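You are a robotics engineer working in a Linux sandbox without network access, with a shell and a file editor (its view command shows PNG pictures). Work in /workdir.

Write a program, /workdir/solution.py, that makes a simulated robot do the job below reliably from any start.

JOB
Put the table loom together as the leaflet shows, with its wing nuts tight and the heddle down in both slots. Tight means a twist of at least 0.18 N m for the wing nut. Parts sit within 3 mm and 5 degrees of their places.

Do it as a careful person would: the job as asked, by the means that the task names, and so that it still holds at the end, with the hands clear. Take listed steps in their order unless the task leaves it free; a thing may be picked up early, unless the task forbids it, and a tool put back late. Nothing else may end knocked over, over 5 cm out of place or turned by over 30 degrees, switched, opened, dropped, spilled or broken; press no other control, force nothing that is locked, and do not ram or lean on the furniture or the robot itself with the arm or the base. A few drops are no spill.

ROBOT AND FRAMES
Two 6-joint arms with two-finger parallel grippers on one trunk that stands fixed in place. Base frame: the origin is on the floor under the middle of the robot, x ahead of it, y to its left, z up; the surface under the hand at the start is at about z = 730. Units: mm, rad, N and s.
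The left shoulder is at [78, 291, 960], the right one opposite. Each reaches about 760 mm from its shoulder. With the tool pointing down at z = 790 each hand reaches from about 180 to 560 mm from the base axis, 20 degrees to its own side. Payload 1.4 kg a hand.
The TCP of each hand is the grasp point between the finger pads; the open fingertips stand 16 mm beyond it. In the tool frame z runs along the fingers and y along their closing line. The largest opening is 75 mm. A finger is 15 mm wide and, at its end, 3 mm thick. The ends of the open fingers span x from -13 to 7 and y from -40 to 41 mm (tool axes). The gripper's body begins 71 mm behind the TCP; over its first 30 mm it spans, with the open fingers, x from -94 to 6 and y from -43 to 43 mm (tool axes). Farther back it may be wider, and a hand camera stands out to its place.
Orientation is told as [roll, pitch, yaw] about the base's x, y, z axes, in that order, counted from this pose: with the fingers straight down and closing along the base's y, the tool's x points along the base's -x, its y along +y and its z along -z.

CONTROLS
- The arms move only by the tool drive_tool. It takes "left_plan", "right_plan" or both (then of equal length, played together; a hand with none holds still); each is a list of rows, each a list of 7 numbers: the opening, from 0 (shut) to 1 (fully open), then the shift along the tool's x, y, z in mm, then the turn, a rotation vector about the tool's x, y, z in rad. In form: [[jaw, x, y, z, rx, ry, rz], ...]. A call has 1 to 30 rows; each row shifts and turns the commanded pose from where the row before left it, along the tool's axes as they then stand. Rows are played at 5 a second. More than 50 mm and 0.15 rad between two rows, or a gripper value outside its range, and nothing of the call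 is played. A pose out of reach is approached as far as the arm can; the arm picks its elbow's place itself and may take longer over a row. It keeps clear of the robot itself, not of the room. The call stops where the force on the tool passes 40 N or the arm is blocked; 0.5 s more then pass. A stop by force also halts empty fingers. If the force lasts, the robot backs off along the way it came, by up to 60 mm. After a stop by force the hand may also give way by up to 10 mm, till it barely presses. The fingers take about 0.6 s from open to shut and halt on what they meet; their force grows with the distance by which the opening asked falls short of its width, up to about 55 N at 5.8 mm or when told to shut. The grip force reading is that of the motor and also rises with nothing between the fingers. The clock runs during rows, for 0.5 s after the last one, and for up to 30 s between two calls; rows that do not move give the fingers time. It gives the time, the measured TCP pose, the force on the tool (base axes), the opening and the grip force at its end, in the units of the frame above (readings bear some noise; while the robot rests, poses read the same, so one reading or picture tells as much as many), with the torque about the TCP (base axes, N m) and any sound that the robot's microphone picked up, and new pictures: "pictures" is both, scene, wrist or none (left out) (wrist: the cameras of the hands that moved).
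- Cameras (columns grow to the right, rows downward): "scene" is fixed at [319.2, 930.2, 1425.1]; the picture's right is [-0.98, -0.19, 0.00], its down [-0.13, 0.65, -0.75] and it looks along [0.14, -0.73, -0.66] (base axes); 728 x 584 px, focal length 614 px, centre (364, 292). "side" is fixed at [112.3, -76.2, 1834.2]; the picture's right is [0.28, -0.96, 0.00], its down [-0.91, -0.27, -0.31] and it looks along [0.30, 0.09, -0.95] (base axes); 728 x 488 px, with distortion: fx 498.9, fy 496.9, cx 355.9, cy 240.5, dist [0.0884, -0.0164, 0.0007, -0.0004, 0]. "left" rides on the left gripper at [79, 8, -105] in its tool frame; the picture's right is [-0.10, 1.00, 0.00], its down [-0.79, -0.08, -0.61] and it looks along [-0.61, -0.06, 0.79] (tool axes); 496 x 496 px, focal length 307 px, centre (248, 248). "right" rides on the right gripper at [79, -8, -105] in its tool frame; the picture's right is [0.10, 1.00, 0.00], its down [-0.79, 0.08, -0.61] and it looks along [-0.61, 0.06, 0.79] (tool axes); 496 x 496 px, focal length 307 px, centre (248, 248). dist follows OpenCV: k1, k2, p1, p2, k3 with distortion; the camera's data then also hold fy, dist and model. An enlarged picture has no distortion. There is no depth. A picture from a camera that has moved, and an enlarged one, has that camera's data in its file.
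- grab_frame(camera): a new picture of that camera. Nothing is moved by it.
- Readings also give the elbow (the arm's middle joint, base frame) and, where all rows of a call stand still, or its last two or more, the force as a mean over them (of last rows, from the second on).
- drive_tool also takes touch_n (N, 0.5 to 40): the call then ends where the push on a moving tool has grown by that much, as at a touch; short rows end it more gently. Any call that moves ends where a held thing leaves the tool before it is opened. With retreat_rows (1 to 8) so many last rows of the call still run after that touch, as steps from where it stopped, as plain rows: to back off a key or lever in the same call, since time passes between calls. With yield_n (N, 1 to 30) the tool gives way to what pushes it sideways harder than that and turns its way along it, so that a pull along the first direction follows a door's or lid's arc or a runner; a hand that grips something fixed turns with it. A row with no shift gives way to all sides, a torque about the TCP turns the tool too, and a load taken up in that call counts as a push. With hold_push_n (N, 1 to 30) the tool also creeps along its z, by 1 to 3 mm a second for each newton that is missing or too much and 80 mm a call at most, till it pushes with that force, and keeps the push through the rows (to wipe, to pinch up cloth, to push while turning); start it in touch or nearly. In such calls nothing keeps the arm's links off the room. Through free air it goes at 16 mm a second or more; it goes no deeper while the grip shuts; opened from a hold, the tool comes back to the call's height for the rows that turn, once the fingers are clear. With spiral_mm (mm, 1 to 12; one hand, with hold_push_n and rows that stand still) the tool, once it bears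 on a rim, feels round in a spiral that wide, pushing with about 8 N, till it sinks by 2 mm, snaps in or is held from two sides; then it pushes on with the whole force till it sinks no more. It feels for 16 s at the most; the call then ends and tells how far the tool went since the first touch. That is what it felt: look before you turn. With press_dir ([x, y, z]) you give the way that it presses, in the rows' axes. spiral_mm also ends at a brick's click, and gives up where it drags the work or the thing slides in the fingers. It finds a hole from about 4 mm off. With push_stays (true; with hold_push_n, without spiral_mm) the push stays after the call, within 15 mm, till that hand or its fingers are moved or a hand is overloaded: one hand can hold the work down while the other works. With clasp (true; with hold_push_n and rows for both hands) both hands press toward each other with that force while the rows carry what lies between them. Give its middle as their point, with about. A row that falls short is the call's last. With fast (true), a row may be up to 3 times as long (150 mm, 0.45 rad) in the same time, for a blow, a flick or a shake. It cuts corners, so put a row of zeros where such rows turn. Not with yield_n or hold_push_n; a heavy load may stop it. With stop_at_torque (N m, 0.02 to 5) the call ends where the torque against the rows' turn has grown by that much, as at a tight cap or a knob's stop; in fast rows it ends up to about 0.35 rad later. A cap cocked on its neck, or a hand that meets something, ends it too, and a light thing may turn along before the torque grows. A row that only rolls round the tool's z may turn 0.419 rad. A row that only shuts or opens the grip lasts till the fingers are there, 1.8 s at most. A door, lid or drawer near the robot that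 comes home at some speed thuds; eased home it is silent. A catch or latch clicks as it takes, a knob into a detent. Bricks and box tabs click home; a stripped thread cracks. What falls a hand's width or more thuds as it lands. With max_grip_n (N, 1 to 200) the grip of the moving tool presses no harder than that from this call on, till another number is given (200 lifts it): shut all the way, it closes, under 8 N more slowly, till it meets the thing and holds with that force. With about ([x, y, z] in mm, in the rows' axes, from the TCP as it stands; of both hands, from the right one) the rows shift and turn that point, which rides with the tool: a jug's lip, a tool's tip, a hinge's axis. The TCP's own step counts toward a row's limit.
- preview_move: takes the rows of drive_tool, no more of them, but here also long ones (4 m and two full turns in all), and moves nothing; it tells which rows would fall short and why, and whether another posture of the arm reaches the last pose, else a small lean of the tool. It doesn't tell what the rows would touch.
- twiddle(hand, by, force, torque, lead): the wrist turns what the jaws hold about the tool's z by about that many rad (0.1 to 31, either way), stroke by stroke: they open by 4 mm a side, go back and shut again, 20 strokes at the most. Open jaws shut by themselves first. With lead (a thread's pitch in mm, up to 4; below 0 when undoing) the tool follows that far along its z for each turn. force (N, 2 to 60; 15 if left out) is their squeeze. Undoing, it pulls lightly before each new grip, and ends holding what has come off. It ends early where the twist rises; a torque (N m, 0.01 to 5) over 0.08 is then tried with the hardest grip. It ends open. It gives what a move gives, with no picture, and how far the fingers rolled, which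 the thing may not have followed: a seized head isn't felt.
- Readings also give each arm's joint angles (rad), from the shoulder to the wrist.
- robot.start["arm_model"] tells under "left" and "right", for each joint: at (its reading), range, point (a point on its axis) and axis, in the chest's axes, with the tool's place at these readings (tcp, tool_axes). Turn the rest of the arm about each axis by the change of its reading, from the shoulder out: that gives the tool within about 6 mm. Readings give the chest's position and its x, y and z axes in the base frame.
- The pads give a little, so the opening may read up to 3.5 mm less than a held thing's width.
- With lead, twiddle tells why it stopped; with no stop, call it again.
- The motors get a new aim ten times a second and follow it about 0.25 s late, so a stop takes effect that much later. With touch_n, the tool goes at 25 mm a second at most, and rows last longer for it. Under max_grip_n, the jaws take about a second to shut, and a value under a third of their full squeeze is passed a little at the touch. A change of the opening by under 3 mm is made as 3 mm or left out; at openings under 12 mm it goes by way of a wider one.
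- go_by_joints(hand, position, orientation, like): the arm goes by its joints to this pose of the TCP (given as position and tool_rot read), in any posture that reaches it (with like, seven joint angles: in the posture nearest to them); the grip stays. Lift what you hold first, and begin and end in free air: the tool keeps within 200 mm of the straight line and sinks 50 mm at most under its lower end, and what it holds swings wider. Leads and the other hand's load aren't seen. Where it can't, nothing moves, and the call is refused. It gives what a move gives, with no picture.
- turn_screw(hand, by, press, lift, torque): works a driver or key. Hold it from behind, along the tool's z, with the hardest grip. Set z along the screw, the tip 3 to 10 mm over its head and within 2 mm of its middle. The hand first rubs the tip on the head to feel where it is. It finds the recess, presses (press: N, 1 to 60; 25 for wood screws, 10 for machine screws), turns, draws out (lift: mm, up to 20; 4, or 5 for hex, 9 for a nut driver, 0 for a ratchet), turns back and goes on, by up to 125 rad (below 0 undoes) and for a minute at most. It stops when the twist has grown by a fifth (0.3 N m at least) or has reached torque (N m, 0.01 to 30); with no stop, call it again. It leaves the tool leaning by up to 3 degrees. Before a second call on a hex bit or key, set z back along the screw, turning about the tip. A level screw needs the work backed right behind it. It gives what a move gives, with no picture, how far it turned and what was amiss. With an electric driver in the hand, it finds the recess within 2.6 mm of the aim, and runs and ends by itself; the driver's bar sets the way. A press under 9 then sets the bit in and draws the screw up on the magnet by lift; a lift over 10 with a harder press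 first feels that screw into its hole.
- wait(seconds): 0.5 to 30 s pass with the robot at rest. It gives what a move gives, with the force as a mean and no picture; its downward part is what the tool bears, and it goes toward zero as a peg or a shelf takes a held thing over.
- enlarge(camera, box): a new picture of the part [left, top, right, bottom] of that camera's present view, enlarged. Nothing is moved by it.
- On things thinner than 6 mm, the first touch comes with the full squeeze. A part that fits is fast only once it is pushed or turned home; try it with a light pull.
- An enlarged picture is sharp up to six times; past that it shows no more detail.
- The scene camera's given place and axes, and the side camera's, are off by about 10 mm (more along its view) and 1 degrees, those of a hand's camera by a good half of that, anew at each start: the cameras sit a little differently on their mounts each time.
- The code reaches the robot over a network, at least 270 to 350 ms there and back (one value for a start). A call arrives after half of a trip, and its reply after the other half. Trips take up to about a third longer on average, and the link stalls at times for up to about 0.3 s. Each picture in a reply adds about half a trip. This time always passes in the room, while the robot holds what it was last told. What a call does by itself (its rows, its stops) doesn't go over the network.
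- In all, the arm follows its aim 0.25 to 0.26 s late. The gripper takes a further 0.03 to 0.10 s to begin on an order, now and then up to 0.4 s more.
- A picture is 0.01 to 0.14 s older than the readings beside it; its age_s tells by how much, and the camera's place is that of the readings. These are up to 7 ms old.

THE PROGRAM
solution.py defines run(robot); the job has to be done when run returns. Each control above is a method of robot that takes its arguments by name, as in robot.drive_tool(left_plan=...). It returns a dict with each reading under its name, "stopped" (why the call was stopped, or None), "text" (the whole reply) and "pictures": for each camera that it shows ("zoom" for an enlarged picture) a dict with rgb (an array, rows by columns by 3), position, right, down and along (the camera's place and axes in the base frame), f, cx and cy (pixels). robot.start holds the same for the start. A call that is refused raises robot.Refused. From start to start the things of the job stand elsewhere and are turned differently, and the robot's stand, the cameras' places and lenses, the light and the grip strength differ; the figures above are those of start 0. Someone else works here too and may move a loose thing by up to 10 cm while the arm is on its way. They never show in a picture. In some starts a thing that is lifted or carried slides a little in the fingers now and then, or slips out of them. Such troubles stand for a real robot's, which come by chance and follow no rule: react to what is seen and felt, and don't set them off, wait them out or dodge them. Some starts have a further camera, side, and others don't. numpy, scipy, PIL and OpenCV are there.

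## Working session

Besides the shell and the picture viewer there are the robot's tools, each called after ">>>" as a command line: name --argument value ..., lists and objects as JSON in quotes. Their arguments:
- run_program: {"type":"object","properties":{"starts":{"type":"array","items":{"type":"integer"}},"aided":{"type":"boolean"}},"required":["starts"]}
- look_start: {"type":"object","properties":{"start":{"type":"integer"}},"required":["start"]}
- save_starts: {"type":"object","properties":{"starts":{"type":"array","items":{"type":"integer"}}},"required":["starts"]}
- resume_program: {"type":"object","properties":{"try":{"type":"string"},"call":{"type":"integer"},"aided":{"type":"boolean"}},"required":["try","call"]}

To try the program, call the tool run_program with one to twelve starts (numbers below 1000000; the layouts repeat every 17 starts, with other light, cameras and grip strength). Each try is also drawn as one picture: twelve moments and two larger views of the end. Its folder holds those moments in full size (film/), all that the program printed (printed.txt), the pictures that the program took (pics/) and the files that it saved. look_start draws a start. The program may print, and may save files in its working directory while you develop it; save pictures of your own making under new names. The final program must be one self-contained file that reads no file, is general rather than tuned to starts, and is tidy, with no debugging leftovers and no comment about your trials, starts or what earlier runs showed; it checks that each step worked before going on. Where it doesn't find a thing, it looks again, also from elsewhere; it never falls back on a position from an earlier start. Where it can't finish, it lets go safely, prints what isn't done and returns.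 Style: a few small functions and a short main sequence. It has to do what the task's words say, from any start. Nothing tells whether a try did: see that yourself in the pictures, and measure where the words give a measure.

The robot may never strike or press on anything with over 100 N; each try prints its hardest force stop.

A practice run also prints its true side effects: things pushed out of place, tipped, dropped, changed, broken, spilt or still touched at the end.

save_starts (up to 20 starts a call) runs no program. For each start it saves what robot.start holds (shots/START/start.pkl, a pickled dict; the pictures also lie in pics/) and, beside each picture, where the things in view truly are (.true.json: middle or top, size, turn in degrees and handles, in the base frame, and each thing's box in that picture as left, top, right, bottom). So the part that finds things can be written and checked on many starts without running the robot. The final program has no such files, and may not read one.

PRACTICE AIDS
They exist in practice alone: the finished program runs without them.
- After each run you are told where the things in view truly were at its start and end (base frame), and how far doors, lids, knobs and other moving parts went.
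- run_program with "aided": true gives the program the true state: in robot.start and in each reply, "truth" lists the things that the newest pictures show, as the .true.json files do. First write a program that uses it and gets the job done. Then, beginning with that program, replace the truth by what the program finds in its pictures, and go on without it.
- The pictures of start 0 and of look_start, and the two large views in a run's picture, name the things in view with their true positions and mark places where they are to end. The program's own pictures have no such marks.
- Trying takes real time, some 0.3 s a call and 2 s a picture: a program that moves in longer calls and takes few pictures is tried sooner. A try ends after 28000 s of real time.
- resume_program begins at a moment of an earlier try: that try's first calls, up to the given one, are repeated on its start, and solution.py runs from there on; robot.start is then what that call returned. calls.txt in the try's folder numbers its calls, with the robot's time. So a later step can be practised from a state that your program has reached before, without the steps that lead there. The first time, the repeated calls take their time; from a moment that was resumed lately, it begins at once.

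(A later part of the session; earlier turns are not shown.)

>>> run_program --starts '[1819,1821,1822,1823,1824,1825,1828,1829,1830,1832,1833,1835]' --aided true

```text
start 1819: the program ran to its end; ended at 3076 s after 1080 calls; force stops 1, the hardest at 40 N; side effects: none; picture: runs/050_start1819/film.png
truly, at the start (base frame, mm): loom bed middle [427.0, 194.0, 770.0], turned -96.0 degrees; frame riser middle [474.0, 21.0, 737.0], turned 82.0 degrees; frame riser middle [318.0, -149.0, 737.0], turned 143.0 degrees; frame riser middle [478.0, -78.0, 737.0], turned -104.0 degrees; frame riser middle [400.0, -36.0, 737.0], turned -21.0 degrees; side rail middle [574.0, 489.0, 746.0], turned -81.0 degrees; side rail middle [569.0, 577.0, 746.0], turned -104.0 degrees; warp beam middle [563.0, 369.0, 741.0], turned -1.0 degrees; warp beam middle [482.0, 424.0, 741.0], turned 4.0 degrees; heddle block middle [411.0, 13.0, 751.0], turned 89.0 degrees; heddle block middle [531.0, -130.0, 751.0], turned -89.0 degrees; rigid heddle middle [634.0, 206.0, 772.0], turned -67.0 degrees; wound shuttle middle [383.0, -288.0, 739.0], turned -173.0 degrees; wing nut middle [619.0, 37.0, 739.0], turned 157.0 degrees; wing nut middle [755.0, -104.0, 739.0], turned 136.0 degrees; wing nut middle [385.0, -177.0, 739.0], turned -39.0 degrees
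truly, at the end (base frame, mm): loom bed middle [428.0, 195.0, 770.0], turned -96.0 degrees; frame riser middle [523.0, 290.0, 757.0], turned -151.0 degrees; frame riser middle [501.0, 81.0, 757.0], turned -139.0 degrees; frame riser middle [332.0, 100.0, 757.0], turned 85.0 degrees; frame riser middle [354.0, 308.0, 757.0], turned 113.0 degrees; side rail middle [439.0, 299.0, 780.0], turned -96.0 degrees; side rail middle [417.0, 90.0, 780.0], turned -96.0 degrees; warp beam middle [512.0, 186.0, 793.0], turned -96.0 degrees; warp beam middle [343.0, 204.0, 793.0], turned -96.0 degrees; heddle block middle [439.0, 300.0, 803.0], turned 84.0 degrees; heddle block middle [417.0, 90.0, 803.0], turned -96.0 degrees; rigid heddle middle [429.0, 194.0, 794.0], turned -96.0 degrees; wound shuttle middle [389.0, 199.0, 759.0], turned -96.0 degrees; wing nut middle [354.0, 309.0, 807.0], turned 134.0 degrees; wing nut middle [523.0, 290.0, 807.0], turned 127.0 degrees; wing nut middle [332.0, 100.0, 807.0], turned -96.0 degrees
Looking again: the shuttle is not where it should be.
Looking again: the fingers have missed the nut.
Looking again: the fingers have missed the nut.
The loom is put together.

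start 1821: the program ran to its end; ended at 2570 s after 912 calls; force stops 0; side effects: none; picture: runs/050_start1821/film.png
truly, at the start (base frame, mm): loom bed middle [322.0, 173.0, 770.0], turned -5.0 degrees; frame riser middle [383.0, -45.0, 737.0], turned -23.0 degrees; frame riser middle [482.0, -211.0, 737.0], turned 137.0 degrees; frame riser middle [402.0, -237.0, 737.0], turned 150.0 degrees; frame riser middle [438.0, 3.0, 737.0], turned -73.0 degrees; side rail middle [307.0, 497.0, 746.0], turned -87.0 degrees; side rail middle [413.0, 589.0, 746.0], turned -63.0 degrees; warp beam middle [358.0, 378.0, 741.0], turned -178.0 degrees; warp beam middle [348.0, 445.0, 741.0], turned 0.0 degrees; heddle block middle [390.0, -130.0, 751.0], turned -165.0 degrees; heddle block middle [308.0, -22.0, 751.0], turned 102.0 degrees; rigid heddle middle [533.0, 147.0, 772.0], turned -101.0 degrees; wound shuttle middle [551.0, -76.0, 739.0], turned -75.0 degrees; wing nut middle [220.0, -15.0, 739.0], turned -149.0 degrees; wing nut middle [204.0, -159.0, 739.0], turned 37.0 degrees; wing nut middle [266.0, -277.0, 739.0], turned -89.0 degrees
truly, at the end (base frame, mm): loom bed middle [347.0, 185.0, 770.0], turned -6.0 degrees; frame riser middle [252.0, 281.0, 757.0], turned -95.0 degrees; frame riser middle [233.0, 112.0, 757.0], turned 180.0 degrees; frame riser middle [442.0, 90.0, 757.0], turned -147.0 degrees; frame riser middle [461.0, 259.0, 757.0], turned 65.0 degrees; side rail middle [243.0, 196.0, 780.0], turned -6.0 degrees; side rail middle [452.0, 174.0, 780.0], turned 174.0 degrees; warp beam middle [338.0, 101.0, 793.0], turned 174.0 degrees; warp beam middle [356.0, 270.0, 793.0], turned -6.0 degrees; heddle block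 middle [452.0, 175.0, 803.0], turned 174.0 degrees; heddle block middle [243.0, 197.0, 803.0], turned 174.0 degrees; rigid heddle middle [348.0, 186.0, 794.0], turned -6.0 degrees; wound shuttle middle [343.0, 147.0, 759.0], turned 174.0 degrees; wing nut middle [252.0, 281.0, 807.0], turned 126.0 degrees; wing nut middle [442.0, 89.0, 807.0], turned -176.0 degrees; wing nut middle [461.0, 258.0, 807.0], turned -53.0 degrees
The loom is put together.

start 1822: the program ran to its end; ended at 2305 s after 819 calls; force stops 0; side effects: none; picture: runs/050_start1822/film.png
truly, at the start (base frame, mm): loom bed middle [388.0, 97.0, 770.0], turned -99.0 degrees; frame riser middle [449.0, -236.0, 737.0], turned -68.0 degrees; frame riser middle [517.0, -111.0, 737.0], turned 152.0 degrees; frame riser middle [303.0, -335.0, 737.0], turned -118.0 degrees; frame riser middle [282.0, -224.0, 737.0], turned 70.0 degrees; side rail middle [419.0, 514.0, 746.0], turned 78.0 degrees; side rail middle [379.0, 411.0, 746.0], turned -109.0 degrees; warp beam middle [443.0, 281.0, 741.0], turned 179.0 degrees; warp beam middle [562.0, 325.0, 741.0], turned 0.0 degrees; heddle block middle [648.0, 155.0, 751.0], turned 169.0 degrees; heddle block middle [265.0, -105.0, 751.0], turned 8.0 degrees; rigid heddle middle [584.0, 77.0, 772.0], turned -84.0 degrees; wound shuttle middle [611.0, -165.0, 739.0], turned 1.0 degrees; wing nut middle [316.0, -103.0, 739.0], turned 60.0 degrees; wing nut middle [552.0, -318.0, 739.0], turned 12.0 degrees; wing nut middle [354.0, -251.0, 739.0], turned 176.0 degrees
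truly, at the end (base frame, mm): loom bed middle [387.0, 99.0, 770.0], turned -99.0 degrees; frame riser middle [455.0, -18.0, 757.0], turned 55.0 degrees; frame riser middle [320.0, 216.0, 757.0], turned -159.0 degrees; frame riser middle [287.0, 8.0, 757.0], turned -58.0 degrees; frame riser middle [488.0, 189.0, 757.0], turned 132.0 degrees; side rail middle [404.0, 203.0, 780.0], turned 81.0 degrees; side rail middle [371.0, -5.0, 780.0], turned -99.0 degrees; warp beam middle [304.0, 113.0, 793.0], turned 81.0 degrees; warp beam middle [472.0, 86.0, 793.0], turned -99.0 degrees; heddle block middle [405.0, 202.0, 803.0], turned -100.0 degrees; heddle block middle [371.0, -5.0, 803.0], turned 81.0 degrees; rigid heddle middle [388.0, 99.0, 794.0], turned -100.0 degrees; wound shuttle middle [349.0, 105.0, 759.0], turned 81.0 degrees; wing nut middle [488.0, 190.0, 807.0], turned 126.0 degrees; wing nut middle [320.0, 216.0, 807.0], turned 13.0 degrees; wing nut middle [287.0, 9.0, 807.0], turned -168.0 degrees
The loom is put together.

start 1823: the program ran to its end; ended at 2306 s after 839 calls; force stops 0; side effects: none; picture: runs/050_start1823/film.png
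truly, at the start (base frame, mm): loom bed middle [432.0, 161.0, 770.0], turned -89.0 degrees; frame riser middle [547.0, -78.0, 737.0], turned -20.0 degrees; frame riser middle [483.0, -50.0, 737.0], turned -50.0 degrees; frame riser middle [263.0, 290.0, 737.0], turned 2.0 degrees; frame riser middle [279.0, -237.0, 737.0], turned -55.0 degrees; side rail middle [460.0, 499.0, 746.0], turned -92.0 degrees; side rail middle [563.0, 562.0, 746.0], turned -79.0 degrees; warp beam middle [532.0, 382.0, 741.0], turned -5.0 degrees; warp beam middle [403.0, 445.0, 741.0], turned 1.0 degrees; heddle block middle [285.0, 121.0, 751.0], turned 0.0 degrees; heddle block middle [630.0, -129.0, 751.0], turned 34.0 degrees; rigid heddle middle [609.0, 186.0, 772.0], turned -92.0 degrees; wound shuttle middle [547.0, -214.0, 739.0], turned 79.0 degrees; wing nut middle [482.0, -184.0, 739.0], turned 43.0 degrees; wing nut middle [412.0, -139.0, 739.0], turned 1.0 degrees; wing nut middle [388.0, -96.0, 739.0], turned -151.0 degrees
truly, at the end (base frame, mm): loom bed middle [433.0, 150.0, 770.0], turned -89.0 degrees; frame riser middle [520.0, 46.0, 757.0], turned 24.0 degrees; frame riser middle [516.0, 255.0, 757.0], turned 14.0 degrees; frame riser middle [347.0, 254.0, 757.0], turned -64.0 degrees; frame riser middle [350.0, 44.0, 757.0], turned -8.0 degrees; side rail middle [435.0, 45.0, 780.0], turned -89.0 degrees; side rail middle [431.0, 254.0, 780.0], turned -89.0 degrees; warp beam middle [349.0, 148.0, 793.0], turned -89.0 degrees; warp beam middle [518.0, 151.0, 793.0], turned -89.0 degrees; heddle block middle [431.0, 255.0, 803.0], turned 91.0 degrees; heddle block middle [435.0, 44.0, 803.0], turned 91.0 degrees; rigid heddle middle [433.0, 151.0, 794.0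], turned -89.0 degrees; wound shuttle middle [394.0, 149.0, 759.0], turned 90.0 degrees; wing nut middle [520.0, 46.0, 807.0], turned 0.0 degrees; wing nut middle [350.0, 43.0, 807.0], turned -44.0 degrees; wing nut middle [346.0, 253.0, 807.0], turned -68.0 degrees
The loom is put together.

start 1824: the program ran to its end; ended at 2773 s after 1028 calls; force stops 0; side effects: none; picture: runs/050_start1824/film.png
truly, at the start (base frame, mm): loom bed middle [467.0, 0.0, 770.0], turned -89.0 degrees; frame riser middle [353.0, -341.0, 737.0], turned 180.0 degrees; frame riser middle [306.0, -256.0, 737.0], turned 13.0 degrees; frame riser middle [319.0, 56.0, 737.0], turned -107.0 degrees; frame riser middle [368.0, -198.0, 737.0], turned -86.0 degrees; side rail middle [462.0, 366.0, 746.0], turned -98.0 degrees; side rail middle [401.0, 440.0, 746.0], turned 96.0 degrees; warp beam middle [562.0, 194.0, 741.0], turned 6.0 degrees; warp beam middle [519.0, 291.0, 741.0], turned -2.0 degrees; heddle block middle [446.0, -193.0, 751.0], turned -86.0 degrees; heddle block middle [523.0, -296.0, 751.0], turned -129.0 degrees; rigid heddle middle [637.0, 22.0, 772.0], turned -82.0 degrees; wound shuttle middle [619.0, -227.0, 739.0], turned -92.0 degrees; wing nut middle [685.0, -340.0, 739.0], turned 57.0 degrees; wing nut middle [691.0, -231.0, 739.0], turned -3.0 degrees; wing nut middle [413.0, -282.0, 739.0], turned 147.0 degrees
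truly, at the end (base frame, mm): loom bed middle [467.0, 0.0, 770.0], turned -89.0 degrees; frame riser middle [384.0, -106.0, 757.0], turned -160.0 degrees; frame riser middle [553.0, -103.0, 757.0], turned 142.0 degrees; frame riser middle [379.0, 104.0, 757.0], turned -13.0 degrees; frame riser middle [550.0, 107.0, 757.0], turned -23.0 degrees; side rail middle [469.0, -105.0, 780.0], turned -89.0 degrees; side rail middle [465.0, 105.0, 780.0], turned 91.0 degrees; warp beam middle [552.0, 1.0, 793.0], turned -89.0 degrees; warp beam middle [382.0, -2.0, 793.0], turned -89.0 degrees; heddle block middle [469.0, -105.0, 803.0], turned -89.0 degrees; heddle block middle [465.0, 105.0, 803.0], turned -89.0 degrees; rigid heddle middle [467.0, -1.0, 794.0], turned -89.0 degrees; wound shuttle middle [428.0, -1.0, 759.0], turned 91.0 degrees; wing nut middle [550.0, 107.0, 807.0], turned 71.0 degrees; wing nut middle [553.0, -103.0, 807.0], turned -19.0 degrees; wing nut middle [380.0, 104.0, 807.0], turned -75.0 degrees
Looking again: the riser is not where it should be.
Looking again: the riser does not go on.
The loom is put together.

start 1825: the program ran to its end; ended at 2925 s after 1057 calls; force stops 0; side effects: none; picture: runs/050_start1825/film.png
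truly, at the start (base frame, mm): loom bed middle [476.0, 27.0, 770.0], turned -89.0 degrees; frame riser middle [376.0, -371.0, 737.0], turned -86.0 degrees; frame riser middle [643.0, -384.0, 737.0], turned -25.0 degrees; frame riser middle [327.0, -237.0, 737.0], turned -37.0 degrees; frame riser middle [644.0, -197.0, 737.0], turned 145.0 degrees; side rail middle [458.0, 298.0, 746.0], turned 91.0 degrees; side rail middle [441.0, 404.0, 746.0], turned -115.0 degrees; warp beam middle [417.0, 210.0, 741.0], turned -3.0 degrees; warp beam middle [645.0, 341.0, 741.0], turned -85.0 degrees; heddle block middle [366.0, -303.0, 751.0], turned 93.0 degrees; heddle block middle [377.0, -184.0, 751.0], turned -168.0 degrees; rigid heddle middle [672.0, 27.0, 772.0], turned -110.0 degrees; wound shuttle middle [494.0, -203.0, 739.0], turned 171.0 degrees; wing nut middle [610.0, -281.0, 739.0], turned 32.0 degrees; wing nut middle [652.0, -124.0, 739.0], turned 58.0 degrees; wing nut middle [315.0, -126.0, 739.0], turned 132.0 degrees
truly, at the end (base frame, mm): loom bed middle [468.0, 27.0, 770.0], turned -88.0 degrees; frame riser middle [386.0, -81.0, 757.0], turned 48.0 degrees; frame riser middle [556.0, -76.0, 757.0], turned -8.0 degrees; frame riser middle [550.0, 134.0, 757.0], turned 6.0 degrees; frame riser middle [380.0, 130.0, 757.0], turned -174.0 degrees; side rail middle [471.0, -78.0, 780.0], turned 92.0 degrees; side rail middle [465.0, 132.0, 780.0], turned -89.0 degrees; warp beam middle [383.0, 24.0, 793.0], turned -88.0 degrees; warp beam middle [553.0, 29.0, 793.0], turned -88.0 degrees; heddle block middle [465.0, 132.0, 803.0], turned 92.0 degrees; heddle block middle [472.0, -78.0, 803.0], turned 92.0 degrees; rigid heddle middle [469.0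, 26.0, 794.0], turned -88.0 degrees; wound shuttle middle [429.0, 25.0, 759.0], turned -88.0 degrees; wing nut middle [556.0, -76.0, 807.0], turned -49.0 degrees; wing nut middle [380.0, 129.0, 807.0], turned 120.0 degrees; wing nut middle [550.0, 134.0, 807.0], turned 115.0 degrees
Looking again: the riser is not where it should be.
Looking again: the hand does not get at the beam.
Looking again: the beam is not in the hand.
The loom is put together.

start 1828: the program ran to its end; ended at 2342 s after 840 calls; force stops 0; side effects: none; picture: runs/050_start1828/film.png
truly, at the start (base frame, mm): loom bed middle [453.0, 116.0, 770.0], turned 108.0 degrees; frame riser middle [387.0, -123.0, 737.0], turned -178.0 degrees; frame riser middle [723.0, -122.0, 737.0], turned -105.0 degrees; frame riser middle [422.0, -312.0, 737.0], turned -93.0 degrees; frame riser middle [463.0, -203.0, 737.0], turned 38.0 degrees; side rail middle [476.0, 441.0, 746.0], turned -86.0 degrees; side rail middle [474.0, 521.0, 746.0], turned -78.0 degrees; warp beam middle [479.0, 332.0, 741.0], turned 0.0 degrees; warp beam middle [553.0, 391.0, 741.0], turned 0.0 degrees; heddle block middle [372.0, -176.0, 751.0], turned 13.0 degrees; heddle block middle [536.0, -133.0, 751.0], turned -5.0 degrees; rigid heddle middle [672.0, 200.0, 772.0], turned -74.0 degrees; wound shuttle middle [638.0, -32.0, 739.0], turned 91.0 degrees; wing nut middle [503.0, -194.0, 739.0], turned 91.0 degrees; wing nut middle [478.0, -346.0, 739.0], turned 43.0 degrees; wing nut middle [478.0, -102.0, 739.0], turned -134.0 degrees
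truly, at the end (base frame, mm): loom bed middle [439.0, 117.0, 770.0], turned 108.0 degrees; frame riser middle [488.0, 243.0, 757.0], turned -87.0 degrees; frame riser middle [553.0, 43.0, 757.0], turned 80.0 degrees; frame riser middle [326.0, 191.0, 757.0], turned -34.0 degrees; frame riser middle [391.0, -9.0, 757.0], turned 72.0 degrees; side rail middle [407.0, 218.0, 780.0], turned -72.0 degrees; side rail middle [472.0, 18.0, 780.0], turned -72.0 degrees; warp beam middle [359.0, 91.0, 793.0], turned -72.0 degrees; warp beam middle [520.0, 144.0, 793.0], turned -72.0 degrees; heddle block middle [407.0, 217.0, 803.0], turned 108.0 degrees; heddle block middle [471.0, 18.0, 803.0], turned -72.0 degrees; rigid heddle middle [439.0, 116.0, 794.0], turned -72.0 degrees; wound shuttle middle [476.0, 129.0, 759.0], turned 108.0 degrees; wing nut middle [391.0, -9.0, 807.0], turned -7.0 degrees; wing nut middle [326.0, 191.0, 807.0], turned 7.0 degrees; wing nut middle [552.0, 44.0, 807.0], turned 172.0 degrees
The loom is put together.

start 1829: the program ran to its end; ended at 2918 s after 1015 calls; force stops 0; side effects: none; picture: runs/050_start1829/film.png
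truly, at the start (base frame, mm): loom bed middle [420.0, 125.0, 770.0], turned -90.0 degrees; frame riser middle [509.0, -255.0, 737.0], turned 110.0 degrees; frame riser middle [313.0, -268.0, 737.0], turned 156.0 degrees; frame riser middle [266.0, 68.0, 737.0], turned -72.0 degrees; frame riser middle [454.0, -280.0, 737.0], turned -87.0 degrees; side rail middle [405.0, 431.0, 746.0], turned -89.0 degrees; side rail middle [378.0, 486.0, 746.0], turned -92.0 degrees; warp beam middle [409.0, 310.0, 741.0], turned -169.0 degrees; warp beam middle [384.0, 382.0, 741.0], turned 3.0 degrees; heddle block middle [662.0, -15.0, 751.0], turned 159.0 degrees; heddle block middle [306.0, -105.0, 751.0], turned -9.0 degrees; rigid heddle middle [583.0, 121.0, 772.0], turned -91.0 degrees; wound shuttle middle [577.0, -149.0, 739.0], turned -76.0 degrees; wing nut middle [258.0, 163.0, 739.0], turned -18.0 degrees; wing nut middle [669.0, 208.0, 739.0], turned -92.0 degrees; wing nut middle [385.0, -190.0, 739.0], turned 109.0 degrees
truly, at the end (base frame, mm): loom bed middle [420.0, 125.0, 770.0], turned -90.0 degrees; frame riser middle [336.0, 20.0, 757.0], turned 132.0 degrees; frame riser middle [506.0, 20.0, 757.0], turned 131.0 degrees; frame riser middle [506.0, 230.0, 757.0], turned 83.0 degrees; frame riser middle [335.0, 230.0, 757.0], turned -11.0 degrees; side rail middle [421.0, 20.0, 780.0], turned -90.0 degrees; side rail middle [421.0, 230.0, 780.0], turned -90.0 degrees; warp beam middle [335.0, 124.0, 793.0], turned 90.0 degrees; warp beam middle [505.0, 125.0, 793.0], turned -90.0 degrees; heddle block middle [662.0, -15.0, 751.0], turned 159.0 degrees; heddle block middle [306.0, -105.0, 751.0], turned -9.0 degrees; rigid heddle middle [583.0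, 121.0, 772.0], turned -91.0 degrees; wound shuttle middle [381.0, 126.0, 759.0], turned 90.0 degrees; wing nut middle [506.0, 20.0, 807.0], turned -80.0 degrees; wing nut middle [665.0, 208.0, 736.0], turned 72.0 degrees; wing nut middle [385.0, -190.0, 739.0], turned 109.0 degrees
Looking again: the nut is not in the hand.
Looking again: the nut is out of reach.
Looking again: the nut is out of reach.
Looking again: the nut is not where it should be.
Looking again: the fingers have missed the nut.
Looking again: the nut is not where it should be.
Looking again: the nut is out of reach.
Looking again: the nut is not where it should be.
Looking again: a move was refused (row 1 steps farther than a row can; nothing moved).
Looking again: the nut is not where it should be.
Looking again: the nut is out of reach.
Looking again: the nut is out of reach.
Looking again: the nut is out of reach.
Not done: 2 x nut, 2 x block, 1 x heddle

start 1830: the program ran to its end; ended at 2548 s after 868 calls; force stops 0; side effects: none; picture: runs/050_start1830/film.png
truly, at the start (base frame, mm): loom bed middle [453.0, -14.0, 770.0], turned 87.0 degrees; frame riser middle [476.0, -215.0, 737.0], turned -10.0 degrees; frame riser middle [445.0, -287.0, 737.0], turned 101.0 degrees; frame riser middle [345.0, -224.0, 737.0], turned 104.0 degrees; frame riser middle [363.0, -425.0, 737.0], turned 11.0 degrees; side rail middle [408.0, 297.0, 746.0], turned -82.0 degrees; side rail middle [640.0, 315.0, 746.0], turned -92.0 degrees; warp beam middle [475.0, 155.0, 741.0], turned -2.0 degrees; warp beam middle [472.0, 219.0, 741.0], turned -4.0 degrees; heddle block middle [604.0, -97.0, 751.0], turned 5.0 degrees; heddle block middle [451.0, -357.0, 751.0], turned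 -171.0 degrees; rigid heddle middle [659.0, 39.0, 772.0], turned -94.0 degrees; wound shuttle middle [642.0, -253.0, 739.0], turned -164.0 degrees; wing nut middle [301.0, -305.0, 739.0], turned 19.0 degrees; wing nut middle [394.0, -226.0, 739.0], turned 91.0 degrees; wing nut middle [386.0, -274.0, 739.0], turned -90.0 degrees
truly, at the end (base frame, mm): loom bed middle [452.0, -12.0, 770.0], turned 87.0 degrees; frame riser middle [362.0, -112.0, 757.0], turned -92.0 degrees; frame riser middle [373.0, 98.0, 757.0], turned -12.0 degrees; frame riser middle [543.0, 88.0, 757.0], turned 142.0 degrees; frame riser middle [532.0, -121.0, 757.0], turned 46.0 degrees; side rail middle [459.0, 93.0, 780.0], turned -93.0 degrees; side rail middle [447.0, -117.0, 780.0], turned -93.0 degrees; warp beam middle [537.0, -16.0, 793.0], turned 87.0 degrees; warp beam middle [368.0, -7.0, 793.0], turned -93.0 degrees; heddle block middle [459.0, 93.0, 803.0], turned 87.0 degrees; heddle block middle [447.0, -117.0, 803.0], turned -93.0 degrees; rigid heddle middle [453.0, -11.0, 794.0], turned -93.0 degrees; wound shuttle middle [492.0, -13.0, 759.0], turned -93.0 degrees; wing nut middle [362.0, -112.0, 807.0], turned -32.0 degrees; wing nut middle [373.0, 97.0, 807.0], turned -83.0 degrees; wing nut middle [531.0, -121.0, 807.0], turned -69.0 degrees
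Looking again: the riser is not where it should be.
The loom is put together.

start 1832: the program ran to its end; ended at 2844 s after 1044 calls; force stops 0; side effects: none; picture: runs/050_start1832/film.png
truly, at the start (base frame, mm): loom bed middle [522.0, 100.0, 770.0], turned -93.0 degrees; frame riser middle [492.0, -407.0, 737.0], turned 33.0 degrees; frame riser middle [453.0, -360.0, 737.0], turned -83.0 degrees; frame riser middle [373.0, 74.0, 737.0], turned -139.0 degrees; frame riser middle [794.0, -228.0, 737.0], turned 78.0 degrees; side rail middle [518.0, 391.0, 746.0], turned -87.0 degrees; side rail middle [613.0, 475.0, 746.0], turned -98.0 degrees; warp beam middle [558.0, 273.0, 741.0], turned -4.0 degrees; warp beam middle [530.0, 337.0, 741.0], turned -2.0 degrees; heddle block middle [489.0, -255.0, 751.0], turned 114.0 degrees; heddle block middle [505.0, -141.0, 751.0], turned -72.0 degrees; rigid heddle middle [688.0, 73.0, 772.0], turned -91.0 degrees; wound shuttle middle [644.0, -217.0, 739.0], turned -77.0 degrees; wing nut middle [371.0, -29.0, 739.0], turned -86.0 degrees; wing nut middle [442.0, -91.0, 739.0], turned 132.0 degrees; wing nut middle [418.0, -293.0, 739.0], turned -80.0 degrees
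truly, at the end (base frame, mm): loom bed middle [454.0, 102.0, 770.0], turned -95.0 degrees; frame riser middle [360.0, 4.0, 757.0], turned 68.0 degrees; frame riser middle [529.0, -11.0, 757.0], turned -37.0 degrees; frame riser middle [379.0, 214.0, 757.0], turned -132.0 degrees; frame riser middle [549.0, 198.0, 757.0], turned 58.0 degrees; side rail middle [464.0, 206.0, 780.0], turned -95.0 degrees; side rail middle [445.0, -3.0, 780.0], turned -95.0 degrees; warp beam middle [539.0, 94.0, 793.0], turned -95.0 degrees; warp beam middle [370.0, 109.0, 793.0], turned -95.0 degrees; heddle block middle [446.0, -3.0, 803.0], turned 85.0 degrees; heddle block middle [465.0, 206.0, 803.0], turned 85.0 degrees; rigid heddle middle [455.0, 100.0, 794.0], turned -95.0 degrees; wound shuttle middle [415.0, 104.0, 759.0], turned -96.0 degrees; wing nut middle [548.0, 198.0, 807.0], turned 154.0 degrees; wing nut middle [360.0, 5.0, 807.0], turned -6.0 degrees; wing nut middle [379.0, 214.0, 807.0], turned 9.0 degrees
The loom is put together.

start 1833: the program ran to its end; ended at 2272 s after 834 calls; force stops 0; side effects: none; picture: runs/050_start1833/film.png
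truly, at the start (base frame, mm): loom bed middle [470.0, 25.0, 770.0], turned -90.0 degrees; frame riser middle [561.0, -145.0, 737.0], turned -157.0 degrees; frame riser middle [420.0, -362.0, 737.0], turned 169.0 degrees; frame riser middle [324.0, -314.0, 737.0], turned -89.0 degrees; frame riser middle [459.0, -159.0, 737.0], turned 127.0 degrees; side rail middle [500.0, 328.0, 746.0], turned -93.0 degrees; side rail middle [484.0, 385.0, 746.0], turned -92.0 degrees; warp beam middle [502.0, 453.0, 741.0], turned 179.0 degrees; warp beam middle [553.0, 246.0, 741.0], turned -6.0 degrees; heddle block middle [394.0, -441.0, 751.0], turned -163.0 degrees; heddle block middle [449.0, -248.0, 751.0], turned -132.0 degrees; rigid heddle middle [653.0, 46.0, 772.0], turned -83.0 degrees; wound shuttle middle [591.0, -227.0, 739.0], turned -163.0 degrees; wing nut middle [321.0, 43.0, 739.0], turned -155.0 degrees; wing nut middle [717.0, -155.0, 739.0], turned -51.0 degrees; wing nut middle [365.0, -248.0, 739.0], turned -93.0 degrees
truly, at the end (base frame, mm): loom bed middle [469.0, 26.0, 770.0], turned -90.0 degrees; frame riser middle [555.0, -79.0, 757.0], turned -122.0 degrees; frame riser middle [385.0, -78.0, 757.0], turned -150.0 degrees; frame riser middle [385.0, 132.0, 757.0], turned -92.0 degrees; frame riser middle [555.0, 131.0, 757.0], turned 153.0 degrees; side rail middle [470.0, -79.0, 780.0], turned -90.0 degrees; side rail middle [470.0, 132.0, 780.0], turned -90.0 degrees; warp beam middle [384.0, 27.0, 793.0], turned 90.0 degrees; warp beam middle [554.0, 27.0, 793.0], turned -90.0 degrees; heddle block middle [470.0, 132.0, 803.0], turned -90.0 degrees; heddle block middle [470.0, -79.0, 803.0], turned -90.0 degrees; rigid heddle middle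 [470.0, 27.0, 794.0], turned -90.0 degrees; wound shuttle middle [430.0, 26.0, 759.0], turned -90.0 degrees; wing nut middle [555.0, 131.0, 807.0], turned 119.0 degrees; wing nut middle [385.0, 132.0, 807.0], turned 112.0 degrees; wing nut middle [384.0, -78.0, 807.0], turned -8.0 degrees
Looking again: the fingers have missed the nut.
The loom is put together.

start 1835: the program ran to its end; ended at 2323 s after 819 calls; force stops 0; side effects: none; picture: runs/050_start1835/film.png
truly, at the start (base frame, mm): loom bed middle [345.0, 61.0, 770.0], turned 1.0 degrees; frame riser middle [537.0, -98.0, 737.0], turned -137.0 degrees; frame riser middle [263.0, -406.0, 737.0], turned 17.0 degrees; frame riser middle [205.0, -284.0, 737.0], turned 55.0 degrees; frame riser middle [400.0, -135.0, 737.0], turned -148.0 degrees; side rail middle [300.0, 329.0, 746.0], turned 94.0 degrees; side rail middle [523.0, 414.0, 746.0], turned -76.0 degrees; warp beam middle [353.0, 228.0, 741.0], turned -2.0 degrees; warp beam middle [370.0, 277.0, 741.0], turned 1.0 degrees; heddle block middle [611.0, 87.0, 751.0], turned -159.0 degrees; heddle block middle [218.0, -167.0, 751.0], turned -129.0 degrees; rigid heddle middle [534.0, 73.0, 772.0], turned -96.0 degrees; wound shuttle middle [538.0, -321.0, 739.0], turned -60.0 degrees; wing nut middle [429.0, -218.0, 739.0], turned -7.0 degrees; wing nut middle [360.0, -316.0, 739.0], turned 177.0 degrees; wing nut middle [382.0, -365.0, 739.0], turned 134.0 degrees
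truly, at the end (base frame, mm): loom bed middle [345.0, 62.0, 770.0], turned 0.0 degrees; frame riser middle [241.0, -24.0, 757.0], turned -2.0 degrees; frame riser middle [451.0, -23.0, 757.0], turned -118.0 degrees; frame riser middle [240.0, 146.0, 757.0], turned 7.0 degrees; frame riser middle [451.0, 147.0, 757.0], turned -90.0 degrees; side rail middle [240.0, 61.0, 780.0], turned 0.0 degrees; side rail middle [451.0, 62.0, 780.0], turned -180.0 degrees; warp beam middle [346.0, -23.0, 793.0], turned 0.0 degrees; warp beam middle [345.0, 146.0, 793.0], turned 0.0 degrees; heddle block middle [451.0, 63.0, 803.0], turned -179.0 degrees; heddle block middle [241.0, 61.0, 803.0], turned 1.0 degrees; rigid heddle middle [345.0, 62.0, 794.0], turned 1.0 degrees; wound shuttle middle [346.0, 22.0, 759.0], turned 0.0 degrees; wing nut middle [450.0, 147.0, 807.0], turned -5.0 degrees; wing nut middle [451.0, -23.0, 807.0], turned 76.0 degrees; wing nut middle [241.0, -24.0, 807.0], turned 112.0 degrees
Looking again: the arm was stopped on its way.
The loom is put together.
```

```bash
cd /workdir; grep -n -E "^(PLAN|TROUBLE|RAKE|MISPLAN|TIGHTEN|HALT|found nut|gripped|lifted)" runs/050_start1829/notes.txt | sed -E 's/(call [0-9]+).*/\1/' | sed -n '28,200p' | cut -c1-130
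```

```text
184:gripped 23.4 23.8
185:lifted 23.4
198:PLAN rail left [414. 432.] [428.  22. 764.] 0.0 0.03 bend 1.49 call 239
207:gripped 23.4 23.8
208:lifted 23.4
226:PLAN beam left [417. 311.] [343. 125. 782.] 0.0 0.05 bend 1.65 call 263
235:gripped 25.6 26.0
236:lifted 25.6
246:HALT stopped in row 6 (left hand): the force on the tool changed by as much as was asked; the commanded pose now lies on the r
252:PLAN beam left [393. 383.] [513. 124. 782.] 0.0 0.21 bend 1.73 call 288
261:gripped 25.2 26.0
262:lifted 25.2
279:PLAN nut left [677. 208.] [360. 520. 730.] 2.97 2.87 bend 0.71 call 311
288:gripped 30.6 31.26
289:HALT stopped in row 2 (left hand): the held thing left the tool; the commanded pose is now the measured one []
290:lifted 0.0
291:TROUBLE the nut is not in the hand call 324
296:found nut [266. 165. 730.] 0.45 0.38
297:found nut [ 437. -104.  730.] 0.39 0.2
300:found nut [ 392. -194.  730.] 0.35 0.2
303:found nut [672. 208. 730.] 0.33 0.2
307:found nut [747.  54. 730.] 0.29 0.2
311:TROUBLE the nut is out of reach call 374
316:found nut [266. 164. 730.] 0.44 0.38
317:found nut [ 436. -104.  730.] 0.38 0.38
318:found nut [ 390. -194.  730.] 0.35 0.2
321:found nut [747.  54. 730.] 0.29 0.2
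325:TROUBLE the nut is out of reach call 416
329:found nut [267. 165. 730.] 0.46 0.38
331:found nut [ 392. -191.  730.] 0.39 0.38
332:found nut [ 436. -104.  730.] 0.37 0.2
335:found nut [ 228. -500.  730.] 0.26 0.2
339:found nut [672. 208. 730.] 0.26 0.2
343:found nut [ 228. -531.  730.] 0.25 0.2
347:found nut [231. 477. 730.] 0.2 0.2
351:found nut [502. 237. 798.] 0.23 0.2
355:found nut [335. 238. 798.] 0.21 0.2
359:PLAN nut left [ 436. -106.] [512. 231. 804.] 0.68 0.68 bend 0.87 call 476
365:TROUBLE the nut is not where it should be call 482
368:found nut [ 360. -111.  730.] 0.53 0.38
371:found nut [266. 164. 730.] 0.46 0.38
372:found nut [ 393. -191.  730.] 0.39 0.38
373:PLAN nut left [ 360. -111.] [512. 231. 804.] 0.45 0.5 bend 0.93 call 517
382:gripped 13.3 14.66
383:lifted 13.3
396:TIGHTEN left 0 0.0 0.17 call 545
452:HALT stopped in row 30 (left hand): the held thing left the tool; the commanded pose is now the measured one []
462:PLAN nut left [266. 164.] [360. 520. 730.] 0.94 1.32 bend 2.08 call 602
471:gripped 2.5 31.59
472:TROUBLE the fingers have missed the nut call 617
477:found nut [262. 184. 730.] 0.41 0.38
478:found nut [ 393. -191.  730.] 0.4 0.38
479:PLAN nut left [262. 184.] [512.  21. 804.] 0.68 1.37 bend 2.45 call 652
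489:gripped 13.3 14.66
490:lifted 13.3
511:TIGHTEN left 0.2 0.2 0.28 call 686
567:HALT stopped in row 28 (left hand): the held thing left the tool; the commanded pose is now the measured one []
581:PLAN nut left [335. 256.] [360. 520. 730.] 0.79 0.49 bend 1.81 call 744
585:TROUBLE the nut is not where it should be call 747
590:found nut [ 391. -193.  730.] 0.38 0.2
593:found nut [672. 208. 730.] 0.23 0.2
597:found nut [564. 236. 730.] 0.21 0.2
601:TROUBLE the nut is out of reach call 791
606:found nut [ 391. -193.  730.] 0.36 0.2
609:found nut [748.  53. 730.] 0.28 0.2
613:PLAN nut left [751.  51.] [360. 520. 730.] 4.19 7.12 bend 0.32 call 832
617:TROUBLE the nut is not where it should be call 835
618:TROUBLE a move was refused (row 1 steps farther than a row can; nothing moved) call 835
623:found nut [ 392. -191.  730.] 0.39 0.38
624:found nut [ 228. -534.  730.] 0.22 0.2
628:found nut [672. 209. 730.] 0.19 0.17
629:PLAN nut left [672. 209.] [360. 520. 730.] 4.02 4.41 bend 0.7 call 874
633:TROUBLE the nut is not where it should be call 879
638:found nut [ 393. -191.  730.] 0.39 0.38
639:found nut [748.  56. 730.] 0.23 0.2
643:TROUBLE the nut is out of reach call 920
648:found nut [ 393. -191.  730.] 0.41 0.38
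649:found nut [747.  53. 730.] 0.23 0.2
653:found nut [738.   1. 730.] 0.21 0.2
657:found nut [747.  53. 730.] 0.2 0.17
658:TROUBLE the nut is out of reach call 963
663:found nut [ 391. -194.  730.] 0.4 0.38
664:found nut [562. 235. 730.] 0.21 0.2
668:found nut [ 229. -181.  730.] 0.21 0.2
672:found nut [645. 156. 730.] 0.18 0.17
673:TROUBLE the nut is out of reach call 1009
```

```bash
cd /workdir; sed -n '1,26p;279,366p' runs/050_start1829/notes.txt | grep -v "^  show" | sed -E 's/^(TROUBLE.*call [0-9]+).*(nut\[[^;]*; nut\[[^;]*; nut\[[^;]*).*/\1 \2/' | cut -c1-170
```

```text
bed [427.81 125.17] -90.15 17
bed [429.01 125.47] -90.16 20
bed [428.55 125.66] -90.14 20
found beam [417. 311. 730.] 0.7 0.38
found riser [273.  69. 730.] 0.68 0.38
found heddle [591. 121. 738.] 0.66 0.38
found beam [393. 383. 730.] 0.65 0.38
found rail [387. 488. 730.] 0.61 0.38
found rail [414. 432. 730.] 0.58 0.38
found nut [266. 165. 730.] 0.53 0.38
found shuttle [ 585. -151.  730.] 0.52 0.38
found block [ 313. -104.  730.] 0.51 0.38
found block [671. -15. 730.] 0.5 0.38
found riser [ 515. -259.  730.] 0.49 0.38
found riser [ 459. -285.  730.] 0.46 0.38
found nut [677. 208. 730.] 0.46 0.38
found riser [ 318. -273.  730.] 0.43 0.38
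found nut [ 393. -191.  730.] 0.39 0.2
inspect nut [ 0.92  0.3  -6.33] [ 0.22  0.02 -5.09] -0.46 0.58 0.64
found nut [ 436. -104.  730.] 0.37 0.2
inspect nut [-1.13  0.55 -6.74] [-1.7   0.24 -5.32] -0.45 0.6 0.64
PLAN shuttle right [ 585. -151.] [ 340. -220.  730.] 0.9 1.31 bend 0.71 call 59 t 1704.23
inspect shuttle [-0.48 -0.37 -5.72] [-0.48 -0.37 -5.72] -0.18 0.66 0.66
PLAN nut left [677. 208.] [360. 520. 730.] 2.97 2.87 bend 0.71 call 311 t 2279.7
inspect nut [ 3.09  0.2  -3.24] [ 2.1   0.71 -2.47] -0.92 0.73 0.58
inspect nut [ 0.57 -0.27  0.21] [-0.26  0.13  0.56] -0.49 0.71 0.63
hover [-1.87 -0.75  0.27] [-1.59 -0.93 -0.22] F [3.3, 0.0, 0.3]
inspect nut [ 1.9  -0.86 -0.02] [ 0.51 -0.15  0.48] -0.92 0.65 0.58
at grasp [-0.75 -0.   -0.65] [-2.69 -0.02 -2.12] F [-4.9, -0.4, 2.2]
gripped 30.6 31.26
HALT stopped in row 2 (left hand): the held thing left the tool; the commanded pose is now the measured one []
lifted 0.0
TROUBLE the nut is not in the hand call 324 nut[258, 163, 739] -18/0; nut[669, 208, 739] -92/0; nut[385, -190, 739] 109/0
   bed 0.68 [ 0.06  0.02 -0.21 -0.01  0.13 -0.06]
found heddle [592. 121. 738.] 0.66 0.38
found block [672. -15. 730.] 0.5 0.38
found block [ 314. -105.  730.] 0.48 0.38
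found nut [266. 165. 730.] 0.45 0.38
found nut [ 437. -104.  730.] 0.39 0.2
inspect nut [-0.54 -1.18 -6.85] [-1.19 -1.51 -5.61] 0.22 0.6 0.65
found nut [ 392. -194.  730.] 0.35 0.2
inspect nut [ 2.37  2.07 -6.12] [ 1.69  1.77 -4.84] -10.95 0.56 0.65
found nut [672. 208. 730.] 0.33 0.2
inspect nut [ 3.68 -1.54 -8.99] [ 1.77 -1.37 -7.03] 5.12 0.37 0.14
rival fallen nut [-5.27 10.09 -0.93] 81.15 0.22
found nut [747.  54. 730.] 0.29 0.2
inspect nut [-1.17 -0.64  8.66] [ 0.44 -1.03  8.28] 13.11 0.37 0.19
rival fallen nut [ 3.28 -0.83 -0.83] 75.92 0.23
TROUBLE the nut is out of reach call 374 nut[258, 163, 739] -18/0; nut[665, 208, 736] 72/120; nut[385, -190, 739] 109/0
   bed 0.67 [ 0.04  0.01 -0.42 -0.02  0.15 -0.04]
found heddle [592. 121. 738.] 0.64 0.38
found block [671. -15. 730.] 0.5 0.38
found block [ 314. -105.  730.] 0.47 0.38
found nut [266. 164. 730.] 0.44 0.38
found nut [ 436. -104.  730.] 0.38 0.38
found nut [ 390. -194.  730.] 0.35 0.2
inspect nut [ 3.01  2.05 -6.25] [ 2.28  1.86 -4.63] 4.07 0.57 0.64
found nut [747.  54. 730.] 0.29 0.2
inspect nut [ 7.14  3.56 10.12] [ 6.33  3.45 10.77] 25.92 0.36 0.21
rival fallen nut [ 0.83 -5.71  0.65] 79.71 0.19
TROUBLE the nut is out of reach call 416 nut[258, 163, 739] -18/0; nut[665, 208, 736] 72/120; nut[385, -190, 739] 109/0
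   bed 0.68 [-0.   -0.   -0.32 -0.03  0.12  0.01]
found heddle [592. 121. 738.] 0.67 0.38
found block [671. -16. 730.] 0.47 0.38
found nut [267. 165. 730.] 0.46 0.38
found block [ 314. -104.  730.] 0.44 0.38
found nut [ 392. -191.  730.] 0.39 0.38
found nut [ 436. -104.  730.] 0.37 0.2
inspect nut [ 0.07 -0.68 -6.97] [-0.59 -1.17 -5.61] -0.76 0.57 0.66
found nut [ 228. -500.  730.] 0.26 0.2
inspect nut [  0.93  -1.61 -11.25] [  1.06  -2.05 -12.18] -0.25 0.27 0.08
rival fallen nut [ 1.19  0.78 -0.73] 170.74 0.05
found nut [672. 208. 730.] 0.26 0.2
inspect nut [  3.99  -2.23 -10.65] [ 1.33 -1.68 -8.13] 1.16 0.36 0.17
rival fallen nut [ 3.81 -2.46 -0.5 ] -33.77 0.2
found nut [ 228. -531.  730.] 0.25 0.2
inspect nut [ -0.01   3.46 -11.58] [  0.15   2.51 -12.75] -0.21 0.28 0.09
rival fallen nut [-9.59 -5.74  0.07] -84.21 0.07
found nut [231. 477. 730.] 0.2 0.2
inspect nut [-1.55  1.66  0.18] [-1.53  2.09 -0.31] -4.41 0.3 0.08
rival fallen nut [ 3.26 -6.39 -1.93] 57.29 0.12
found nut [502. 237. 798.] 0.23 0.2
inspect nut [-25.22  21.64   0.64] [-25.22  21.51   0.6 ] 7.63 0.36 0.19
rival fallen nut [ 8.67 -3.88  3.67] -90.2 0.19
found nut [335. 238. 798.] 0.21 0.2
inspect nut [-0.65 17.31 10.37] [-0.64 17.3  10.04] 3.08 0.35 0.25
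rival fallen nut [1.35 2.74 0.31] 172.01 0.13
PLAN nut left [ 436. -106.] [512. 231. 804.] 0.68 0.68 bend 0.87 call 476 t 2657.77
inspect nut [ 1.64 -2.2  -2.57] [ 0.81 -1.44 -1.34] -0.08 0.7 0.58
inspect nut [-0.98 -2.76 11.74] [-1.28 -2.77 12.17] 5.02 0.02 0.01
rival fallen nut [5.16 0.02 2.79] -175.09 0.01
TROUBLE the nut is not where it should be call 482 nut[258, 163, 739] -18/0; nut[665, 208, 736] 72/120; nut[385, -190, 739] 109/0
   bed 0.67 [-0.   -0.   -0.14 -0.01  0.13  0.01]
```

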